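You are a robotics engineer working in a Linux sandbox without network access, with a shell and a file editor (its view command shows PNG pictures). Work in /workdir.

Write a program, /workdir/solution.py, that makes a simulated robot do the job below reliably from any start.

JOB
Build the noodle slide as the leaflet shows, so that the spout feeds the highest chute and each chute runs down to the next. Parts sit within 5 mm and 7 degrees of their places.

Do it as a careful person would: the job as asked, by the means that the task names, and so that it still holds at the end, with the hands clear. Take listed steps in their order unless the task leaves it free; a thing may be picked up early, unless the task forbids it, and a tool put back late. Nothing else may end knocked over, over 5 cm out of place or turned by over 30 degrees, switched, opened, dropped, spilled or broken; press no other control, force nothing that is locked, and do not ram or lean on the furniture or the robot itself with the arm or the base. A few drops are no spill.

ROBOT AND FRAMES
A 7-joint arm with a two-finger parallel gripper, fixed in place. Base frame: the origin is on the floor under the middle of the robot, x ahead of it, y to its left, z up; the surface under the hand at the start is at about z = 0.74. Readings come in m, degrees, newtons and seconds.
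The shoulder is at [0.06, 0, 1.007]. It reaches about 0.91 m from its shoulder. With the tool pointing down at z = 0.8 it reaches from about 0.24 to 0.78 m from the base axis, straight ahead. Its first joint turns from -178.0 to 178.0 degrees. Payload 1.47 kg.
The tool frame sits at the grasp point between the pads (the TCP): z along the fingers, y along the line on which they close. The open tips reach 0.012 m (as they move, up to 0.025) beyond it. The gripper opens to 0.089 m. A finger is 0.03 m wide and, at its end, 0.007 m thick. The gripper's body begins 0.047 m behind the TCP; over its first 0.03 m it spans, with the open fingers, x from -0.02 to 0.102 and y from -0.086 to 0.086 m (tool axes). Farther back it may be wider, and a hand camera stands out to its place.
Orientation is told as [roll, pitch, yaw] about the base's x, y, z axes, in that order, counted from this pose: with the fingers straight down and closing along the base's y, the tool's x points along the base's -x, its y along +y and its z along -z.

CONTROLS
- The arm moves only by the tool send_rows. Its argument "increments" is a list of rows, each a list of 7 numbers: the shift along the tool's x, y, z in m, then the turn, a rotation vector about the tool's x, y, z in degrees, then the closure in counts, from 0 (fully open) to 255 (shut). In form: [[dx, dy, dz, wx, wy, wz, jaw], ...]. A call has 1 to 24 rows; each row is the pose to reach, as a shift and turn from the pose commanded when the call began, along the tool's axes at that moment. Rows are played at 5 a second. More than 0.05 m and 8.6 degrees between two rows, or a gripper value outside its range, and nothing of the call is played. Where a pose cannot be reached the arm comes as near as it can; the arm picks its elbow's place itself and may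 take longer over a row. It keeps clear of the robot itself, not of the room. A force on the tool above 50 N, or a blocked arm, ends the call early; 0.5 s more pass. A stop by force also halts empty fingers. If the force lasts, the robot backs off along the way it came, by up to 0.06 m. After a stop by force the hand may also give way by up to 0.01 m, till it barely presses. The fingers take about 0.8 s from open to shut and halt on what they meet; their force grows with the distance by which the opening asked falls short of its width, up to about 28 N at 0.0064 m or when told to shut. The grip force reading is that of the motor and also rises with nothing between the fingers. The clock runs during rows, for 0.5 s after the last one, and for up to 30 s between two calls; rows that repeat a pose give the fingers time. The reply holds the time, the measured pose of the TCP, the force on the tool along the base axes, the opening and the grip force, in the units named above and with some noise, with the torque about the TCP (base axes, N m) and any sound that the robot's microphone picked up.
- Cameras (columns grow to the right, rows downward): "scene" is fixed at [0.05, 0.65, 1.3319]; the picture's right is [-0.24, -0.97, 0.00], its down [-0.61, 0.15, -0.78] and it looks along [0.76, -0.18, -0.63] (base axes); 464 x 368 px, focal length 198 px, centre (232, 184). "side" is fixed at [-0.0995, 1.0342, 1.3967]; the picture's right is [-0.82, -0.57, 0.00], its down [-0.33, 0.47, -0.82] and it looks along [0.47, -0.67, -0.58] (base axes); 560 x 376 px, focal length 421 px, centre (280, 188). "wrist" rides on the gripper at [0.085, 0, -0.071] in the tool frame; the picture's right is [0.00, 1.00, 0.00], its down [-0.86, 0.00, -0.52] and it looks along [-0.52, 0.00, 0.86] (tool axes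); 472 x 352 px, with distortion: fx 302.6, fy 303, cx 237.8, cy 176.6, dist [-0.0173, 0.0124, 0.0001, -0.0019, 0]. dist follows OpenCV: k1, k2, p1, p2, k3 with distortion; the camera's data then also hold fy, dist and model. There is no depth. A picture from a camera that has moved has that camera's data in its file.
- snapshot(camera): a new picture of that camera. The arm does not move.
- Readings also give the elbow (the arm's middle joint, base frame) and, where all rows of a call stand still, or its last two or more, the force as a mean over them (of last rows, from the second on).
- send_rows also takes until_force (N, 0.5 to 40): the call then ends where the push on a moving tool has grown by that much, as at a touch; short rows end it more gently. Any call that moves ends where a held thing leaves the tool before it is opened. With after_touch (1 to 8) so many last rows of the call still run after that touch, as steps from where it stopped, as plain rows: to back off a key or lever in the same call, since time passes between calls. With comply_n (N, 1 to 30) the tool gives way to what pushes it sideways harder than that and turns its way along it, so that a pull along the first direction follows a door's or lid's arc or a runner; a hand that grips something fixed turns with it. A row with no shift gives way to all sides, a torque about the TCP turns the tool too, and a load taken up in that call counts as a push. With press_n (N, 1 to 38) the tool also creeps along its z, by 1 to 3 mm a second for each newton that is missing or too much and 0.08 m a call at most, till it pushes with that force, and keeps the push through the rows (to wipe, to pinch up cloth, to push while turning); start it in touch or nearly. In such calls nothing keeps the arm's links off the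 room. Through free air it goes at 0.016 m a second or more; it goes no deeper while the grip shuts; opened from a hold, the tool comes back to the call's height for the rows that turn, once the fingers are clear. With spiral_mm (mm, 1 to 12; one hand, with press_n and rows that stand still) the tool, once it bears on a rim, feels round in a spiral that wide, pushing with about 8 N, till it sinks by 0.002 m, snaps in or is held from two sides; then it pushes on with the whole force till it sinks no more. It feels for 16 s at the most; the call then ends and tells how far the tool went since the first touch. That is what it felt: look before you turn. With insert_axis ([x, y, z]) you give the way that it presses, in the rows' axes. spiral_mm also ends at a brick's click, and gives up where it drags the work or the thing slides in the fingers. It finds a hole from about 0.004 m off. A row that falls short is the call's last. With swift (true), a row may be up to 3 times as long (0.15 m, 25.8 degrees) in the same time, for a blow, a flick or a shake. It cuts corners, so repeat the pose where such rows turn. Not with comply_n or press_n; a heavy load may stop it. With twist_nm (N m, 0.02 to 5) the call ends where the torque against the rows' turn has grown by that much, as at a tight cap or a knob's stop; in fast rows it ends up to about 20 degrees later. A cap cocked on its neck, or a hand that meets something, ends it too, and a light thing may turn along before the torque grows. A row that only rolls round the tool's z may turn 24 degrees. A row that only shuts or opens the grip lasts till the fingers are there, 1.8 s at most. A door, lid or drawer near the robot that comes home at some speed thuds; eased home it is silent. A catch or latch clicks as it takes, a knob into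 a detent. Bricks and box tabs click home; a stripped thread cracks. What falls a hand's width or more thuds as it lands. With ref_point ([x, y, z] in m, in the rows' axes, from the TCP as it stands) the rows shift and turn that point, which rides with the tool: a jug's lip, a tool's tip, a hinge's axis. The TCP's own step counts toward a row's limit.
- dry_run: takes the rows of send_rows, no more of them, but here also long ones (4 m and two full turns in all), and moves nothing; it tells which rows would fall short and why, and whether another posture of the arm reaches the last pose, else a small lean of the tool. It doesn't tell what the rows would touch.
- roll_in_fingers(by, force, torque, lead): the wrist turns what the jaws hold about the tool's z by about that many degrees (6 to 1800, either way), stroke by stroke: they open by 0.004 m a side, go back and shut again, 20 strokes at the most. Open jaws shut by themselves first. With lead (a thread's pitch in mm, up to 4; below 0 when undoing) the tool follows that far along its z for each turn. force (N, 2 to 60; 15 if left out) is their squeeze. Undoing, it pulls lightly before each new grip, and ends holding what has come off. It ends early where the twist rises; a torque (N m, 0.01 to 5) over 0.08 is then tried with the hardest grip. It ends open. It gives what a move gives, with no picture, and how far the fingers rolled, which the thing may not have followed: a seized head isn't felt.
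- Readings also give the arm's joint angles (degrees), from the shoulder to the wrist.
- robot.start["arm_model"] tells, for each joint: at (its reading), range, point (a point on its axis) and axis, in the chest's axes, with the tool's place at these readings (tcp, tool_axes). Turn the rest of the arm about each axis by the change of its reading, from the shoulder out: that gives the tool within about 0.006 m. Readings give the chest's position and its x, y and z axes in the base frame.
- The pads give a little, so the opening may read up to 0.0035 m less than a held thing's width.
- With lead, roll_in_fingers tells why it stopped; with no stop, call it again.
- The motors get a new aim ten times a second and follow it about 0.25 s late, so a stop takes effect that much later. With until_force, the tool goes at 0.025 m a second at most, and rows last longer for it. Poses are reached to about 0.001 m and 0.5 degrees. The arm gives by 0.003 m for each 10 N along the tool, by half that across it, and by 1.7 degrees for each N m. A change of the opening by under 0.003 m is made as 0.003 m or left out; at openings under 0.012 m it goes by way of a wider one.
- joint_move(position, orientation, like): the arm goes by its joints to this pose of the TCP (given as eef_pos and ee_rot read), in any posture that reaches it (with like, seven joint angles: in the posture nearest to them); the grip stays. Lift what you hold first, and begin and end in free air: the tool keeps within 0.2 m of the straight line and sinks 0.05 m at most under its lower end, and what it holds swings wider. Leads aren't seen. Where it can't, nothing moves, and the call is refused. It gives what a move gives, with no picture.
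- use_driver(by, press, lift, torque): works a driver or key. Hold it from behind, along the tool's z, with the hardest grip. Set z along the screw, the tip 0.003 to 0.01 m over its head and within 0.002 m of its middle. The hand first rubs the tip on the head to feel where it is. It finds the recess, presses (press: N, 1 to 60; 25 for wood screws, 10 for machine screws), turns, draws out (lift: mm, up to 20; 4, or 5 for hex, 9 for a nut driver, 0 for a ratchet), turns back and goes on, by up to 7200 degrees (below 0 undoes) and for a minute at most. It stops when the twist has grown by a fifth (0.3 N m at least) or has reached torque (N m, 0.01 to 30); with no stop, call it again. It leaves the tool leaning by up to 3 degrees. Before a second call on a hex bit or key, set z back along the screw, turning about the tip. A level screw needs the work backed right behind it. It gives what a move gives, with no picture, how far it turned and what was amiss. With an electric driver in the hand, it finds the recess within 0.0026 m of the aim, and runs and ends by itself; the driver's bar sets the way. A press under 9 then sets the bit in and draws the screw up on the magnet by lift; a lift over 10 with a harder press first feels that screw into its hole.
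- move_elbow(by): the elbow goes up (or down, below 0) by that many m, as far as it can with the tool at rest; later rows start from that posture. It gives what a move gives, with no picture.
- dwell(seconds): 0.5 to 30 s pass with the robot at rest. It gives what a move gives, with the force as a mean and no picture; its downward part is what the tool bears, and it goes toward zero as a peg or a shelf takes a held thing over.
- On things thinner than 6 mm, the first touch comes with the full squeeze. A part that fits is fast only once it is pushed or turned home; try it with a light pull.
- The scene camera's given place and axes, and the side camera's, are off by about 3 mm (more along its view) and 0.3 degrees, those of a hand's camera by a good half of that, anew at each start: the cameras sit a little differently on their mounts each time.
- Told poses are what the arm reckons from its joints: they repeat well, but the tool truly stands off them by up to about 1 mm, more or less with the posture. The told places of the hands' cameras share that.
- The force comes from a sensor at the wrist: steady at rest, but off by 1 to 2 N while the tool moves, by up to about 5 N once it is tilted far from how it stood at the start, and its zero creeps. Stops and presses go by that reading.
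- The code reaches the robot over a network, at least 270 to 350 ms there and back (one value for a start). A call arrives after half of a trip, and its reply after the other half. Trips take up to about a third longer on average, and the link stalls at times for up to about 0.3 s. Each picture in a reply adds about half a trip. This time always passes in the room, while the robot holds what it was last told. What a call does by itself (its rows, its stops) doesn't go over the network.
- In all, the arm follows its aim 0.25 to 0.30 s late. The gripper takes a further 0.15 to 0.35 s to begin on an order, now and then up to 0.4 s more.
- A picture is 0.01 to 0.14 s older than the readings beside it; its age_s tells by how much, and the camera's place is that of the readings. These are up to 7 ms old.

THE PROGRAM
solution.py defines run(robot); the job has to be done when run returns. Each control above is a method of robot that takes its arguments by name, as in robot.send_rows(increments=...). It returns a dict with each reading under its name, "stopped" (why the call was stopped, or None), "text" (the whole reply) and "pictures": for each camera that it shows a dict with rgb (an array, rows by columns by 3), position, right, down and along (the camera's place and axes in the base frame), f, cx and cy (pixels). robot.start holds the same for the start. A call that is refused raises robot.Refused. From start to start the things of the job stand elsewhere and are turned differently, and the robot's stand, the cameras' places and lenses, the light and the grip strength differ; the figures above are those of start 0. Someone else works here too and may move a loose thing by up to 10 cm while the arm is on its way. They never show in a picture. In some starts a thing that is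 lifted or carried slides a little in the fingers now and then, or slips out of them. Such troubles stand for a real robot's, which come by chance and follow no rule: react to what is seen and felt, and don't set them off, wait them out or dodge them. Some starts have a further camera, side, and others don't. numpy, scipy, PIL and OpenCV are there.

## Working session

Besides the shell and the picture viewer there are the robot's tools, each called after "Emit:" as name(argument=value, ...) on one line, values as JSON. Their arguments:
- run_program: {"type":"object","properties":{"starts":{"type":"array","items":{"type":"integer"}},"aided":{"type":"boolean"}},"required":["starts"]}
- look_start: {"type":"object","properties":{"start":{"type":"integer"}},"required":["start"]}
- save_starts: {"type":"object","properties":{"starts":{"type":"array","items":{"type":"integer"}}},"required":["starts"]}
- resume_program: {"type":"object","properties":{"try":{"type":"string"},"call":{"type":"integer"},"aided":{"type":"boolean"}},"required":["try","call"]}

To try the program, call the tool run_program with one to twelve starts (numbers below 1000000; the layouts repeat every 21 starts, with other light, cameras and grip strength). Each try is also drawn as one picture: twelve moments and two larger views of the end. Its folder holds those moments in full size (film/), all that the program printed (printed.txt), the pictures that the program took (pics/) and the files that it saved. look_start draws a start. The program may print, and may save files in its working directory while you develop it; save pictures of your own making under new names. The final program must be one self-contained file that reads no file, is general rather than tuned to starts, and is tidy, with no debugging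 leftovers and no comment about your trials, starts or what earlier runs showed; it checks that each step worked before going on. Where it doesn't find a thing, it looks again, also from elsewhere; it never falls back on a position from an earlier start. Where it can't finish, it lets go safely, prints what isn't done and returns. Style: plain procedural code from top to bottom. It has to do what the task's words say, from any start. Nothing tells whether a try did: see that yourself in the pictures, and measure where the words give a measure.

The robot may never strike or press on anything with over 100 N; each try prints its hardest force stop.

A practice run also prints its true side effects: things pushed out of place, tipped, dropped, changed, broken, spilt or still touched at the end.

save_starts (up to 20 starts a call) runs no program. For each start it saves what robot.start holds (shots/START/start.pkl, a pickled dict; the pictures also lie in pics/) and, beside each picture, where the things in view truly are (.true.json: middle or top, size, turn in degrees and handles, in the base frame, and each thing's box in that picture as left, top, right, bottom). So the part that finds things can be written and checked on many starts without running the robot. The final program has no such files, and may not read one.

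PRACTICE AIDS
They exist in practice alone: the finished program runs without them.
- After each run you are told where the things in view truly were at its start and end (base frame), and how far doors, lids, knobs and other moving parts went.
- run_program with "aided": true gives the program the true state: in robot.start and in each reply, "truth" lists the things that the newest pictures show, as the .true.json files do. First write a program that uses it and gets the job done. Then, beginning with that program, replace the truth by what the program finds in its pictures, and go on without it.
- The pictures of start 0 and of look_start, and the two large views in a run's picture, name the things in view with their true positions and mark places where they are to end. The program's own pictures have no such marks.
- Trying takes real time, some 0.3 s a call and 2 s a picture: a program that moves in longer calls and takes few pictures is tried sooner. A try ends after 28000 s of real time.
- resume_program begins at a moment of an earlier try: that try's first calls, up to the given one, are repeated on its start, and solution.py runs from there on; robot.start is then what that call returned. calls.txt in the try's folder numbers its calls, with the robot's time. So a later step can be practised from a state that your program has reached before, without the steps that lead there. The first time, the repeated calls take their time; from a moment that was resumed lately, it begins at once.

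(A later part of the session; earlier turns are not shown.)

Emit:
run_program(starts=[29,34,35,26,27,23], aided=true)

```text
start 29: the program ran to its end; ended at 926 s after 479 calls; force stops 0; side effects: none; picture: runs/021_start29/film.png
truly, at the start (base frame, m): short post middle [0.27, 0.395, 0.772], turned 90.0 degrees; bamboo chute middle [0.414, 0.53, 0.766], turned 161.0 degrees; medium post middle [0.31, 0.078, 0.794], turned -179.0 degrees; bamboo chute middle [0.286, 0.532, 0.766], turned 86.0 degrees; tall post middle [0.49, 0.038, 0.815], turned -123.0 degrees; bamboo chute middle [0.41, 0.651, 0.766], turned 7.0 degrees; noodle strainer middle [0.29, 0.152, 0.764], turned 3.0 degrees; water pump middle [0.249, 0.277, 0.767], turned 7.0 degrees; riser pipe middle [0.431, 0.101, 0.823], turned -75.0 degrees; spout head middle [0.208, 0.11, 0.756], turned -97.0 degrees; slide basin middle [0.445, 0.325, 0.755], turned -90.0 degrees
truly, at the end (base frame, m): short post middle [0.23, 0.251, 0.756], turned -175.0 degrees; bamboo chute middle [0.37, 0.576, 0.766], turned 162.0 degrees; medium post middle [0.306, 0.301, 0.77], turned -100.0 degrees; bamboo chute middle [0.309, 0.438, 0.758], turned 85.0 degrees; tall post middle [0.379, 0.316, 0.778], turned 67.0 degrees; bamboo chute middle [0.337, 0.484, 0.781], turned -16.0 degrees; noodle strainer middle [0.374, 0.248, 0.771], turned 15.0 degrees; water pump middle [0.297, 0.234, 0.762], turned 13.0 degrees; riser pipe middle [0.438, 0.342, 0.765], turned -135.0 degrees; spout head middle [0.175, 0.209, 0.756], turned -173.0 degrees; slide basin middle [0.445, 0.325, 0.755], turned -90.0 degrees; long divider middle [0.326, 0.792, 0.759], turned -90.0 degrees; chopstick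 case middle [0.39, 0.792, 0.751], turned -90.0 degrees; short divider middle [0.29, 0.792, 0.759], turned -90.0 degrees; divider stand middle [0.29, 0.792, 0.746], turned -90.0 degrees; plain divider middle [0.254, 0.792, 0.759], turned -90.0 degrees
the chute is not where it was
cpu 102

start 34: the program ran to its end; ended at 888 s after 469 calls; force stops 0; side effects: none; picture: runs/021_start34/film.png
truly, at the start (base frame, m): short post middle [0.227, 0.17, 0.772], turned 30.0 degrees; bamboo chute middle [0.355, 0.682, 0.766], turned -88.0 degrees; medium post middle [0.371, 0.232, 0.794], turned -135.0 degrees; bamboo chute middle [0.269, 0.729, 0.766], turned 90.0 degrees; tall post middle [0.713, 0.215, 0.815], turned -2.0 degrees; bamboo chute middle [0.49, 0.677, 0.766], turned 59.0 degrees; noodle strainer middle [0.251, 0.531, 0.764], turned 6.0 degrees; water pump middle [0.3, 0.208, 0.767], turned 51.0 degrees; riser pipe middle [0.485, 0.116, 0.823], turned -43.0 degrees; spout head middle [0.26, 0.395, 0.756], turned 67.0 degrees; plate hoop middle [0.384, -0.015, 0.776], turned -180.0 degrees; plate hoop middle [0.332, -0.015, 0.776], turned -180.0 degrees; plate hoop middle [0.436, -0.015, 0.776], turned -180.0 degrees; plate hoop middle [0.28, -0.015, 0.776], turned -180.0 degrees; plate hoop middle [0.488, -0.015, 0.776], turned -180.0 degrees; plate hoop middle [0.54, -0.015, 0.776], turned -180.0 degrees
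truly, at the end (base frame, m): short post middle [0.359, 0.262, 0.756], turned 97.0 degrees; bamboo chute middle [0.37, 0.491, 0.772], turned -96.0 degrees; medium post middle [0.414, 0.31, 0.8], turned -138.0 degrees; bamboo chute middle [0.392, 0.599, 0.766], turned 160.0 degrees; tall post middle [0.544, 0.186, 0.756], turned -143.0 degrees; bamboo chute middle [0.46, 0.648, 0.758], turned -54.0 degrees; noodle strainer middle [0.251, 0.531, 0.764], turned 6.0 degrees; water pump middle [0.338, 0.279, 0.798], turned 51.0 degrees; riser pipe middle [0.468, 0.181, 0.754], turned 167.0 degrees; spout head middle [0.415, 0.371, 0.763], turned 68.0 degrees; slide basin middle [0.445, 0.425, 0.755], turned -90.0 degrees; short divider middle [0.29, 0.892, 0.759], turned -90.0 degrees; plain divider middle [0.254, 0.892, 0.759], turned -90.0 degrees; long divider middle [0.326, 0.892, 0.759], turned -90.0 degrees; divider stand middle [0.29, 0.892, 0.746], turned -90.0 degrees; chopstick case middle [0.39, 0.892, 0.751], turned -90.0 degrees
no way to take the strainer
cpu 426

start 35: the program ran to its end; ended at 903 s after 489 calls; force stops 0; side effects: none; picture: runs/021_start35/film.png
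truly, at the start (base frame, m): short post middle [0.312, 0.23, 0.772], turned 158.0 degrees; bamboo chute middle [0.29, 0.645, 0.766], turned -179.0 degrees; medium post middle [0.499, 0.219, 0.794], turned 96.0 degrees; bamboo chute middle [0.427, 0.7, 0.766], turned 96.0 degrees; tall post middle [0.285, 0.419, 0.815], turned 164.0 degrees; bamboo chute middle [0.601, 0.688, 0.766], turned 33.0 degrees; noodle strainer middle [0.254, 0.552, 0.764], turned 11.0 degrees; water pump middle [0.592, 0.115, 0.767], turned -19.0 degrees; riser pipe middle [0.367, 0.182, 0.823], turned 176.0 degrees; spout head middle [0.226, 0.326, 0.756], turned 13.0 degrees; slide basin middle [0.445, 0.425, 0.755], turned -90.0 degrees
truly, at the end (base frame, m): short post middle [0.412, 0.327, 0.762], turned -147.0 degrees; bamboo chute middle [0.409, 0.601, 0.77], turned 179.0 degrees; medium post middle [0.495, 0.336, 0.763], turned 125.0 degrees; bamboo chute middle [0.462, 0.586, 0.78], turned 102.0 degrees; tall post middle [0.445, 0.405, 0.763], turned 72.0 degrees; bamboo chute middle [0.588, 0.517, 0.758], turned 57.0 degrees; noodle strainer middle [0.386, 0.486, 0.771], turned 7.0 degrees; water pump middle [0.539, 0.258, 0.767], turned -19.0 degrees; riser pipe middle [0.466, 0.212, 0.753], turned 151.0 degrees; spout head middle [0.492, 0.471, 0.763], turned 27.0 degrees; slide basin middle [0.445, 0.425, 0.755], turned -90.0 degrees; leaflet middle [0.752, 0.396, 0.873], turned -94.0 degrees; lunch box lid middle [0.495, 0.892, 0.751], turned -90.0 degrees; chopstick case middle [0.39, 0.892, 0.751], turned -90.0 degrees; long divider middle [0.326, 0.892, 0.759], turned -90.0 degrees
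cpu 102

start 26: the program ran to its end; ended at 953 s after 497 calls; force stops 0; side effects: none; picture: runs/021_start26/film.png
truly, at the start (base frame, m): short post middle [0.643, 0.02, 0.772], turned -109.0 degrees; bamboo chute middle [0.291, 0.388, 0.766], turned -64.0 degrees; medium post middle [0.457, 0.05, 0.794], turned -83.0 degrees; bamboo chute middle [0.468, 0.588, 0.766], turned -89.0 degrees; tall post middle [0.523, 0.092, 0.815], turned 153.0 degrees; bamboo chute middle [0.686, 0.552, 0.766], turned 178.0 degrees; noodle strainer middle [0.341, 0.124, 0.764], turned 47.0 degrees; water pump middle [0.335, 0.046, 0.767], turned -173.0 degrees; riser pipe middle [0.283, 0.264, 0.823], turned -80.0 degrees; spout head middle [0.333, 0.528, 0.756], turned -39.0 degrees; plate hoop middle [0.486, -0.115, 0.776], turned -180.0 degrees; plate hoop middle [0.434, -0.115, 0.776], turned -180.0 degrees; plate hoop middle [0.538, -0.115, 0.776], turned -180.0 degrees; drip board middle [0.49, -0.37, 0.752], turned -90.0 degrees; plate hoop middle [0.382, -0.115, 0.776], turned -180.0 degrees; peg tip middle [0.325, -0.24, 0.751], turned 90.0 degrees
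truly, at the end (base frame, m): short post middle [0.355, 0.092, 0.756], turned 63.0 degrees; bamboo chute middle [0.317, 0.395, 0.758], turned -54.0 degrees; medium post middle [0.512, 0.092, 0.756], turned -21.0 degrees; bamboo chute middle [0.447, 0.338, 0.779], turned -120.0 degrees; tall post middle [0.547, 0.376, 0.776], turned -27.0 degrees; bamboo chute middle [0.499, 0.389, 0.774], turned -164.0 degrees; noodle strainer middle [0.422, 0.217, 0.771], turned 49.0 degrees; water pump middle [0.449, 0.259, 0.772], turned 108.0 degrees; riser pipe middle [0.546, 0.205, 0.778], turned -34.0 degrees; spout head middle [0.437, 0.427, 0.763], turned -33.0 degrees; slide basin middle [0.495, 0.325, 0.755], turned -90.0 degrees
cpu 1148

start 27: the program ran to its end; ended at 908 s after 477 calls; force stops 0; side effects: none; picture: runs/021_start27/film.png
truly, at the start (base frame, m): short post middle [0.64, 0.051, 0.772], turned -168.0 degrees; bamboo chute middle [0.525, 0.641, 0.766], turned 110.0 degrees; medium post middle [0.655, 0.159, 0.794], turned -91.0 degrees; bamboo chute middle [0.415, 0.591, 0.766], turned 93.0 degrees; tall post middle [0.485, 0.193, 0.815], turned -33.0 degrees; bamboo chute middle [0.649, 0.628, 0.766], turned -84.0 degrees; noodle strainer middle [0.449, 0.119, 0.764], turned 27.0 degrees; water pump middle [0.438, 0.419, 0.767], turned -31.0 degrees; riser pipe middle [0.713, 0.077, 0.823], turned -94.0 degrees; spout head middle [0.45, 0.042, 0.756], turned -168.0 degrees; peg tip middle [0.425, -0.245, 0.751], turned 90.0 degrees; peg tip middle [0.425, -0.19, 0.751], turned 90.0 degrees; peg tip middle [0.425, -0.3, 0.751], turned 90.0 degrees; drip board middle [0.59, -0.32, 0.752], turned -90.0 degrees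; plate hoop middle [0.482, -0.065, 0.776], turned -180.0 degrees; plate hoop middle [0.43, -0.065, 0.776], turned -180.0 degrees
truly, at the end (base frame, m): short post middle [0.607, 0.151, 0.772], turned -177.0 degrees; bamboo chute middle [0.552, 0.57, 0.767], turned 139.0 degrees; medium post middle [0.642, 0.469, 0.776], turned -16.0 degrees; bamboo chute middle [0.548, 0.474, 0.776], turned 83.0 degrees; tall post middle [0.566, 0.361, 0.762], turned -20.0 degrees; bamboo chute middle [0.649, 0.628, 0.766], turned -84.0 degrees; noodle strainer middle [0.575, 0.274, 0.778], turned -40.0 degrees; water pump middle [0.464, 0.42, 0.767], turned -13.0 degrees; riser pipe middle [0.588, 0.124, 0.754], turned 49.0 degrees; spout head middle [0.568, 0.202, 0.752], turned -6.0 degrees; slide basin middle [0.595, 0.375, 0.755], turned -90.0 degrees; leaflet middle [0.894, 0.369, 0.873], turned -83.0 degrees; plate hoop middle [0.638, -0.065, 0.776], turned -180.0 degrees; plate hoop middle [0.69, -0.065, 0.776], turned -180.0 degrees; plate hoop middle [0.586, -0.065, 0.776], turned -180.0 degrees; plate hoop middle [0.534, -0.065, 0.776], turned -180.0 degrees
no way to take the chute
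cpu 247

start 23: the program ran to its end; ended at 917 s after 498 calls; force stops 0; side effects: none; picture: runs/021_start23/film.png
truly, at the start (base frame, m): short post middle [0.284, -0.098, 0.772], turned -41.0 degrees; bamboo chute middle [0.606, 0.172, 0.766], turned 13.0 degrees; medium post middle [0.486, -0.272, 0.794], turned 118.0 degrees; bamboo chute middle [0.764, 0.147, 0.766], turned -114.0 degrees; tall post middle [0.519, -0.377, 0.815], turned 94.0 degrees; bamboo chute middle [0.877, 0.053, 0.766], turned 154.0 degrees; noodle strainer middle [0.515, 0.086, 0.764], turned -160.0 degrees; water pump middle [0.357, -0.125, 0.767], turned -5.0 degrees; riser pipe middle [0.407, -0.327, 0.823], turned -177.0 degrees; spout head middle [0.444, 0.021, 0.756], turned -51.0 degrees; slide basin middle [0.615, -0.085, 0.755], turned -135.0 degrees
truly, at the end (base frame, m): short post middle [0.42, -0.112, 0.756], turned -148.0 degrees; bamboo chute middle [0.632, -0.03, 0.769], turned 21.0 degrees; medium post middle [0.558, -0.307, 0.756], turned -149.0 degrees; bamboo chute middle [0.644, 0.169, 0.756], turned -163.0 degrees; tall post middle [0.467, -0.281, 0.756], turned -121.0 degrees; bamboo chute middle [0.856, 0.046, 0.766], turned 164.0 degrees; noodle strainer middle [0.496, 0.099, 0.766], turned 17.0 degrees; water pump middle [0.601, -0.1, 0.774], turned 0.0 degrees; riser pipe middle [0.463, -0.398, 0.754], turned 85.0 degrees; spout head middle [0.409, 0.035, 0.756], turned 15.0 degrees; slide basin middle [0.615, -0.085, 0.755], turned -135.0 degrees; plate hoop middle [0.224, -0.316, 0.776], turned 135.0 degrees; plate hoop middle [0.261, -0.353, 0.776], turned 135.0 degrees; plate hoop middle [0.187, -0.279,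 0.776], turned 135.0 degrees; plate hoop middle [0.298, -0.39, 0.776], turned 135.0 degrees; leaflet middle [0.802, -0.289, 0.873], turned -130.0 degrees
cpu 102
```

```bash
cd /workdir; ls; wc -l src/*.py; cat dev/build.sh
```

```text
dev
pics
runs
shots
solution.py
src
start0
v
   60 src/a_head.py
  108 src/b_shapes.py
  220 src/c_arm.py
  197 src/d_see.py
  213 src/e_find.py
  158 src/f_plan.py
  185 src/g_look.py
  302 src/h_job.py
 1443 total
#!/bin/bash
cd /workdir
python - "$1" <<'P'
import glob,sys,re
src='\n\n\n'.join(open(f).read().strip('\n') for f in sorted(glob.glob('src/[a-z]_*.py')))+'\n'
if sys.argv[1]=='final': src=''.join(l for l in src.splitlines(True) if not l.strip().startswith('log('))
else: src+=open('dev/devlog.py').read()
compile(src,'solution.py','exec'); open('solution.py','w').write(src); print(src.count('\n'),'lines')
P
```

```bash
cd /workdir; cat src/a_head.py src/b_shapes.py src/c_arm.py
```

```text
"""Builds the noodle slide: finds the parts with the hand camera, then seats them in the leaflet's order."""
import heapq
from itertools import islice
from types import SimpleNamespace

import cv2
import numpy as np
from scipy import ndimage
from scipy.spatial import cKDTree
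from scipy.spatial.transform import Rotation

TABLE = 0.74
FULL_OPEN = 0.0887
DOWN = np.diag([-1.0, 1.0, -1.0, 1.0])
S = SimpleNamespace()


class Trouble(Exception):
    """Something did not go as planned; the robot takes stock before it goes on."""


# ---------------------------------------------------------------- frames

def frame(x=0.0, y=0.0, z=0.0, yaw=0.0, pitch=0.0, roll=0.0):
    T = np.eye(4)
    T[:3, :3] = Rotation.from_euler('xyz', [roll, pitch, yaw], degrees=True).as_matrix()
    T[:3, 3] = x, y, z
    return T


def inverse(T):
    return np.linalg.inv(T)


def apply(T, points):
    return points @ np.swapaxes(T[..., :3, :3], -1, -2) + (T[:3, 3] if T.ndim == 2 else T[..., None, :3, 3])


def shifted(T, by):
    T = T.copy()
    T[..., :3, 3] += by
    return T


def angle_between(A, B):
    return np.degrees(np.arccos(np.clip(((A[..., :3, :3] * B[..., :3, :3]).sum((-1, -2)) - 1) / 2, -1, 1)))


def tilt_of(T):
    return np.degrees(np.arccos(np.clip(T[..., 2, 2], -1, 1)))


def yaw_of(T):
    return np.degrees(np.arctan2(T[..., 1, 0], T[..., 0, 0]))


def unit(v):
    return v / (np.linalg.norm(v, axis=-1, keepdims=True) + 1e-12)


# ---------------------------------------------------------------- shapes of the kit (given in mm)

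GREEN, PALE, BLUE, WHITE, WICKER, WOOD, DARK = range(7)
SHOULDERS = {'short post': 50, 'medium post': 93, 'tall post': 136, 'riser': 152, 'pump': 40}
PEGS = {'short post': (30, -69.5), 'medium post': (80, 8), 'tall post': (0, 63)}
RING, PUMP_FRAME, BASIN_FLOOR, PEG_FOOT = (-60, -59.5), (-101, 63), 7.5, 13.2


def circle(r, z, n=32):
    a = np.arange(n) * 2 * np.pi / n
    return np.c_[r * np.cos(a), r * np.sin(a), np.full(n, z)]


def oblong(half_x, half_y, r, z):
    a = np.radians(np.linspace(0, 90, 5 if r else 1) + 90 * np.arange(4)[:, None])
    sx, sy = np.array([[1, -1, -1, 1], [1, 1, -1, -1]])[..., None]
    return np.c_[(sx * (half_x - r) + r * np.cos(a)).ravel(), (sy * (half_y - r) + r * np.sin(a)).ravel(), np.full(a.size, z)]


def trough(r, x):
    a = np.linspace(0, np.pi, 14)
    return np.c_[np.full(14, x), -r * np.cos(a), -r * np.sin(a)]


def loft(rings, colour, at=np.eye(4), hollow=False, creases=True):
    """A closed solid through rings of equal length; a hollow one joins its last ring to its first."""
    n, m = len(rings[0]), len(rings)
    faces = []
    for k in range(m if hollow else m - 1):
        for i in range(n):
            a, b, c, d = k * n + i, k * n + (i + 1) % n, (k + 1) % m * n + (i + 1) % n, (k + 1) % m * n + i
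            faces += [(a, b, c), (a, c, d)]
    for i in range(0 if hollow else n // 2 - 1):
        for a, b, c in ((i, i + 1, n - 2 - i), (i, n - 2 - i, n - 1 - i)):
            faces += [(a, c, b), ((m - 1) * n + a, (m - 1) * n + b, (m - 1) * n + c)]
    return apply(at, np.vstack(rings)) / 1000, np.array(faces), colour, creases


def lathe(profile, colour, at=np.eye(4), hollow=False):
    return loft([circle(r, z) for r, z in profile], colour, at, hollow)


def peg(z, colour, at=np.eye(4)):
    return loft([oblong(7, 7, 0, z), oblong(7, 7, 0, z + 12.5), oblong(5.7, 5.7, 0, z + 14)], colour, at)


def shape(solids):
    """Triangles, boxes, points on the edges and points on the skin of a group of solids."""
    rng = np.random.default_rng(0)
    triangles, colours, edges = [], [], []
    for number, (vertices, faces, colour, creases) in enumerate(solids):
        corners = vertices[faces]
        normals = unit(np.cross(corners[:, 1] - corners[:, 0], corners[:, 2] - corners[:, 0]) * 1e6)
        sides = {}
        for k, face in enumerate(faces):
            for i in range(3):
                sides.setdefault(tuple(sorted((face[i], face[i - 1]))), []).append(k)
        for (a, b), (k, m) in sides.items():
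            along, bend = vertices[b] - vertices[a], normals[k] @ normals[m]
            n = max(1, round(np.linalg.norm(along) / 0.002)) * (bend < 0.9999)
            edges += [np.r_[vertices[a] + along * (i + 0.5) / n, unit(along), normals[k], normals[m], creases and bend < 0.85,
                            number, colour] for i in range(n)]
        triangles.append(corners)
        colours += [colour] * len(faces)
    triangles, edges = np.vstack(triangles), np.array(edges)
    areas = np.cross(triangles[:, 1] - triangles[:, 0], triangles[:, 2] - triangles[:, 0]) / 2
    size = np.linalg.norm(areas, axis=1)
    pick = rng.choice(len(size), int(size.sum() / 0.004 ** 2), p=size / size.sum())
    return SimpleNamespace(triangles=triangles, edge=edges[:, :3], along=edges[:, 3:6],
                           normals=edges[:, 6:12].reshape(-1, 2, 3), crease=edges[:, 12] > 0, solid=edges[:, 13],
                           light=np.isin(edges[:, 14], (WHITE, PALE)),
                           skin=(triangles[pick] * rng.dirichlet([1, 1, 1], len(pick))[..., None]).sum(1),
                           outward=unit(areas[pick] * 1e6), paint=np.array(colours)[pick])


def kit_shapes():
    """Each part stands on its origin with its socket along z; its telling detail is its peg, its nozzle or its ends."""
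    solids = {}
    for name in PEGS:
        top = SHOULDERS[name]
        nodes = [p for z in np.arange(34, top, 42.5) for p in ((15.4, z - 3), (16.3, z), (15.4, z + 3))]
        solids[name] = [peg(top, GREEN), lathe([(15.4, 0), *nodes, (15.3, top)], GREEN)]
    solids['riser'] = [peg(152, WHITE), lathe([(11.1, 15.5), (11.1, 152)], WHITE), lathe([(16.1, 0), (16.1, 15.5)], WHITE)]
    solids['pump'] = [peg(39.7, WHITE), loft([oblong(22, 22, 5, 0), oblong(22, 22, 5, 37.7), oblong(20, 20, 3, 39.7)], BLUE)]
    hoops = [point for z in (5.1, 24.4) for point in ((24.8, z - 1), (26, z - 0.5), (26, z + 0.5), (24.8, z + 1))]
    solids['strainer'] = [lathe([(24.8, 0), *hoops, (24.8, 43.4), (26.3, 43.4), (26.3, 47.5), (25.8, 48), (22.9, 48), (23, 3.4)], WICKER)]
    bend = [frame(39.5 + 6.3 * np.sin(np.radians(a)), 0, 18 + 6.3 * np.cos(np.radians(a)), pitch=90 + a) for a in range(0, 91, 18)]
    pipe = [frame(15, 0, 24.3, pitch=90), *bend, frame(45.8, 0, 11.6, pitch=180)]
    solids['spout'] = [lathe([(16, 0), (16, 28), (13, 32)], BLUE), loft([apply(T, circle(4.5, 0, 16)) for T in pipe], WHITE)]
    slope = frame(z=42, pitch=7)
    solids['chute'] = [loft([np.vstack([trough(19.2, x), trough(17, x)[::-1]]) for x in (-70.8, 75.2)], PALE, slope),
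                       loft([trough(19.2, x) for x in (-74.6, -70.8)], PALE, slope),
                       loft([np.vstack([trough(20, x), trough(19.2, x)[::-1]]) for x in (-74.6, 75.2)], GREEN, slope, creases=False),
                       lathe([(15.8, 0), (15.8, 22)], GREEN)]
    solids['basin'] = [lathe([(26.8, BASIN_FLOOR), (31.1, BASIN_FLOOR), (31.1, 14.4), (26.8, 14.4)], PALE, frame(*RING), True),
                       loft([oblong(w, w, r, z) for w, r, z in ((22.4, 2, BASIN_FLOOR), (26.4, 6, BASIN_FLOOR), (26.4, 6, 18.7), (22.4, 2, 18.7))],
                            PALE, frame(*PUMP_FRAME), True)]
    for place in PEGS.values():
        solids['basin'] += [peg(PEG_FOOT, PALE, frame(*place)), lathe([(19, BASIN_FLOOR), (19, PEG_FOOT)], PALE, frame(*place))]
    solids['basin wall'] = [loft([oblong(137 - d, 102 - d, 20 - d, z) for d, z in ((4, 7), (4, 0), (0, 0), (0, 30), (4, 30))], DARK, frame(y=-1.5), True),
                            loft([oblong(133, 98, 16, z) for z in (0, 7)], DARK, frame(y=-1.5))]
    shapes = {name: shape(group) for name, group in solids.items()}
    for name, model in shapes.items():
        model.detail = abs(model.along[:, 0]) < 0.5 if name == 'chute' else (model.solid == (name == 'spout')) & (name in (*SHOULDERS, 'spout'))
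    shapes['chute'].detail &= abs(shapes['chute'].edge[:, 0]) > 0.05
    return shapes


# ---------------------------------------------------------------- the arm: kinematics, clearance, paths

def forward(q):
    """Tool frames, joint points and joint axes for rows of joint angles."""
    arm = S.arm
    turn = np.radians(np.atleast_2d(q) - arm['at'])
    R, t = np.tile(np.eye(3), (len(turn), 1, 1)), np.tile(S.chest, (len(turn), 1))
    points, axes = [], []
    for j in range(7):
        points.append(R @ arm['point'][j] + t)
        axes.append(R @ arm['axis'][j])
        K = np.cross(np.eye(3), arm['axis'][j])
        R = R @ (np.eye(3) + np.sin(turn[:, j, None, None]) * K + (1 - np.cos(turn[:, j, None, None])) * (K @ K))
        t = points[-1] - R @ arm['point'][j]
    T = np.tile(np.eye(4), (len(turn), 1, 1))
    T[:, :3, :3], T[:, :3, 3] = R @ arm['tool_axes'].T, R @ arm['tcp'] + t
    return T, np.stack(points, 1), np.stack(axes, 1)


def solve(goals, q, steps=40):
    """Joint angles near q for the tool frames, and which of them are reached."""
    low, high = S.arm['range'][:, 0] + 7, S.arm['range'][:, 1] - 4
    low[3], high[6] = 33, high[6] - 3
    q = np.clip(np.broadcast_to(q, (len(goals), 7)), low, high)
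    for step in range(steps):
        T, points, axes = forward(q)
        spin = np.cross(T[:, :3, :3], goals[:, :3, :3], axis=1).sum(2) / 2
        miss = np.hstack([goals[:, :3, 3] - T[:, :3, 3], 0.25 * spin])
        J = np.concatenate([np.cross(axes, T[:, None, :3, 3] - points), 0.25 * axes], 2)
        pull = -np.radians(q) * [0, 0, 0.15, 0, 0.05, 0, 0] * (step < steps - 20)
        rest = miss - (pull[:, None] @ J)[:, 0]
        dq = pull + (J @ np.linalg.solve(J.transpose(0, 2, 1) @ J + 1e-4 * np.eye(6), rest[..., None]))[..., 0]
        q = np.clip(q + np.degrees(dq) / np.maximum(1, np.abs(dq).max(1, keepdims=True) / 0.4), low, high)
    return q, (np.linalg.norm(miss, axis=1) < 0.001) & (angle_between(T, goals) < 5)


def postures(goals):
    """An easy posture for each tool frame and how awkward it is (inf where there is none)."""
    out = goals[:, :3, 3] - 0.2 * goals[:, :3, 2] - S.shoulder
    q = np.tile([0.0, 15, 0, 100, 0, 65, 0], (len(goals), 1))
    q[:, 0] = np.degrees(np.arctan2(out[:, 1], out[:, 0]))
    M = forward(q)[0][:, :3, :3].transpose(0, 2, 1) @ goals[:, :3, :3]
    q[:, 6] = np.degrees(np.arctan2(M[:, 1, 0] - M[:, 0, 1], M[:, 0, 0] + M[:, 1, 1]))
    q, ok = solve(goals, q)
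    cost = (np.maximum(0, 60 - q[:, 3]) / 15 + np.maximum(0, q[:, 3] - 165) / 10 + np.maximum(0, 25 - q[:, 5]) / 10
            + np.maximum(0, -35 - q[:, 1]) / 5 + np.maximum(0, abs(q[:, 6]) - 130) / 20 + abs(q[:, 4]) / 60 + abs(q[:, 2]) / 40)
    return q, np.where(ok, cost, np.inf)


def tip_depth(width):
    return 0.0255 - (width - 0.02) ** 2 / 0.365


def hand_boxes(width):
    """The hand at this opening as boxes in the tool frame; the first two are the pads."""
    h, tip = width / 2, tip_depth(width)
    side = [[(-0.015, h, tip - 0.047), (0.015, h + 0.0075, tip)],
            [(-0.009, h + 0.005, tip - 0.05), (0.009, h + 0.014, tip - 0.011)],
            [(-0.015, h - 0.001, tip - 0.07), (0.015, h + 0.022, tip - 0.04)],
            [(-0.012, h, -0.08), (0.012, h + 0.045, tip - 0.052)]]
    fingers = [box for (a, b, c), (d, e, f) in side for box in ([(a, b, c), (d, e, f)], [(a, -e, c), (d, -b, f)])]
    return np.array(fingers + [[(-0.026, -0.052, -0.085), (0.026, 0.052, -0.046)],
                               [(-0.04, -0.052, -0.15), (0.04, 0.052, -0.085)],
                               [(-0.064, -0.02, -0.115), (-0.03, 0.02, -0.065)],
                               [(0.064, -0.02, -0.095), (0.106, 0.02, -0.052)],
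                               [(0.03, -0.012, -0.12), (0.08, 0.012, -0.075)],
                               [(-0.047, -0.047, -0.3), (0.047, 0.062, -0.15)]])


def box_gap(T, boxes, cloud):
    """The least distance from boxes in frame T to the cloud, counted up to 4 cm."""
    local = (cloud - T[:3, 3]) @ T[:3, :3]
    local = local[((local > boxes[:, 0].min(0) - 0.04) & (local < boxes[:, 1].max(0) + 0.04)).all(1), None]
    out = np.maximum(boxes[:, 0] - local, local - boxes[:, 1])
    return (np.linalg.norm(np.maximum(out, 0), axis=2) + np.minimum(out.max(2), 0)).min(initial=0.04)


def lowest(T, boxes):
    return T[..., 2, 3] + (boxes * T[..., None, None, 2, :3]).min(-2).sum(-1).min(-1)


def clearances(q, width, cloud, held=None):
    """For each row of joint angles, the gap from arm, hand and held points (tool frame) to the cloud and the table."""
    tools, points, _ = forward(q)
    boxes = hand_boxes(width)
    column = np.array([(*S.shoulder[:2], z) for z in np.arange(TABLE, 1.08, 0.03)])
    for T, P in zip(tools, points):
        balls = np.array([P[3] + (P[4] - P[3]) * s for s in (0.2, 0.5, 0.75, 1)] + [(P[4] + P[6] - 0.1 * T[:3, 2]) / 2])
        gap = min(cloud.query(balls, distance_upper_bound=0.12)[0].min() - 0.075, balls[:, 2].min() - 0.075 - S.floor,
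                  box_gap(T, boxes, cloud.data), lowest(T, boxes) - S.floor + 0.003,
                  box_gap(T, boxes + [[-0.07] * 3, [0.07] * 3], column))
        if held is not None:
            load = apply(T, held)
            gap = min(gap, cloud.query(load, distance_upper_bound=0.04)[0].min() - 0.002, load[:, 2].min() - S.floor + 0.008)
        yield gap


def path_clear(qs, width, cloud, held, margin):
    """Whether straight joint moves through qs keep the margin, or near their ends what those have."""
    dense = [qs[0]]
    for a, b in zip(qs, qs[1:]):
        dense += list(np.linspace(a, b, 2 + int((abs(b - a) * [0.7, 0.7, 0.5, 0.5, 0.3, 0.3, 0.15]).sum()))[1:])
    dense = np.array(dense)
    places = forward(dense)[0][:, :3, 3]
    run = np.r_[0, np.cumsum(np.linalg.norm(np.diff(places, axis=0), axis=1) + 0.0015 * abs(np.diff(dense[:, 6])))]
    first, last = clearances(dense[[0, -1]], width, cloud, held)
    need = np.minimum(margin, np.minimum(first - 0.003 + 0.1 * run, last - 0.003 + 0.1 * (run[-1] - run)))
    order = np.argsort(np.arange(len(dense)) % 5, kind='stable')
    return all(gap >= least for gap, least in zip(clearances(dense[order], width, cloud, held), need[order]))


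def raised(q, heights):
    """Postures near q with the tool at these heights, drawn in toward the shoulder where the reach asks for it."""
    T = forward(q)[0][0]
    inward = unit((S.shoulder - T[:3, 3]) * [1, 1, 0])
    pulls = (0, 0.015, 0.03, 0.06, 0.1, 0.15, 0.22, -0.04, -0.1)
    goals = np.array([shifted(T, inward * d + [0, 0, max(0, z - T[2, 3])]) for z in heights for d in pulls])
    found, ok = solve(goals, q, 20)
    found, ok = found.reshape(len(heights), -1, 7), ok.reshape(len(heights), -1)
    return [row[good.argmax()] if good.any() else None for row, good in zip(found, ok)]


def roomier(q, width, cloud, held):
    """The posture a little to the side of q that has most room."""
    T = forward(q)[0][0]
    found, ok = solve(np.array([shifted(T, side) for side in circle(0.03, 0, 12)]), q, 20)
    return found[np.where(ok, list(clearances(found, width, cloud, held)), -1).argmax()] if ok.any() else q


def arches(start, goal):
    """Joint paths from start to goal: the straight one, then ever higher ones."""
    ends = forward([start, goal])[0][:, 2, 3]
    heights = ends.min() + np.array([0.02, 0.04, 0.06, 0.09, 0.12, 0.16, 0.2, 0.25, 0.3, 0.36, 0.43])
    paths = [[goal]]
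    for z, a, middle, b in zip(heights, raised(start, heights), raised((start + goal) / 2, heights), raised(goal, heights)):
        if a is not None and b is not None:
            paths += [[a] * int(z > ends[0] + 0.004) + via + [b] * int(z > ends[1] + 0.004) + [goal]
                      for via in [[], [middle]][:1 + (middle is not None)]]
    return paths


def routes(start, goal, width, cloud, held=None):
    """Clear joint paths from start to goal: roomy ones before tight ones, low ones before high ones."""
    away, entry = roomier(start, width, cloud, held), roomier(goal, width, cloud, held)
    paths = arches(start, goal) + [path + [goal] for path in arches(start, entry)]
    detours = [[away] + path + [goal] for path in arches(away, entry)]
    for margin, options in ((0.03, paths), (0.018, paths), (0.01, paths + detours), (0.005, paths + detours)):
        yield from (path for path in options if path_clear([start] + path, width, cloud, held, margin))


# ---------------------------------------------------------------- moving

def tool():
    return frame(*S.reading['eef_pos'], *S.reading['ee_rot'][::-1]) @ DOWN


def joints():
    return np.array(S.reading['joint angles'], float)


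def counts(width):
    return int(np.clip(round(255 * (1 - width / FULL_OPEN)), 0, 255))


def rows_to(goal, step):
    move = inverse(S.aim) @ goal
    turn = Rotation.from_matrix(move[:3, :3]).as_rotvec(degrees=True)
    n = max(1, int(np.ceil(max(np.linalg.norm(move[:3, 3]) / step, np.linalg.norm(turn) / 6))))
    n = min(n, 22)
    return [[*(move[:3, 3] * k / n).tolist(), *(turn * k / n).tolist(), S.jaw] for k in range(1, n + 1)]


def take_reading(reading, aim=None):
    """Keeps the newest reading and the pose that the arm now aims at; notices a lost part."""
    S.reading = reading
    there = aim is not None and not reading['stopped'] and np.linalg.norm((tool() - aim)[:3, 3]) < 0.003 and angle_between(tool(), aim) < 2
    S.aim = aim if there else tool()
    if S.held and ('left the tool' in (reading['stopped'] or '') or reading['grip_width'] < S.held.width - 0.008):
        S.held.T, S.held, S.jaw = None, None, counts(0.02)
        raise Trouble('the part slipped out of the fingers')


def line(goal, step=0.025, **options):
    """Moves the tool straight to a frame; returns why it stopped, if it did."""
    rows = rows_to(goal, step)
    take_reading(S.robot.send_rows(increments=rows + rows[-1:] * (not options), **options), goal)
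    log('line', S.reading['stopped'] or '', quiet=not S.reading['stopped'])
    return S.reading['stopped']


def set_jaw(width):
    if S.jaw != counts(width):
        S.jaw = counts(width)
        take_reading(S.robot.send_rows(increments=[[0, 0, 0, 0, 0, 0, S.jaw]] * 2), S.aim)


def joint_move(goal, q):
    """Goes to a tool frame in posture q; returns whether the robot found a way."""
    turn = Rotation.from_matrix((goal @ DOWN)[:3, :3]).as_euler('xyz', degrees=True)
    try:
        take_reading(S.robot.joint_move(position=goal[:3, 3].tolist(), orientation=turn.tolist(), like=q.tolist()), goal)
    except S.robot.Refused:
        log('refused', q.round(), joints())
        return False
    if S.reading['stopped']:
        raise Trouble('the arm was stopped: ' + S.reading['stopped'])
    return True


def travel(goal, q, cloud):
    """Goes to a tool frame in posture q along a clear path; returns whether it arrived."""
    held = S.held and apply(S.held.in_hand, S.shapes[S.held.kind].skin[::3])
    for attempt in range(3):
        path = next(islice(routes(joints(), q, S.reading['grip_width'], cloud, held), attempt, None), None)
        if path is None:
            log('no route', q.round(), joints())
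            return False
        if all(joint_move(forward(via)[0][0], via) for via in path[:-1]) and joint_move(goal, q):
            return True
    return False
```

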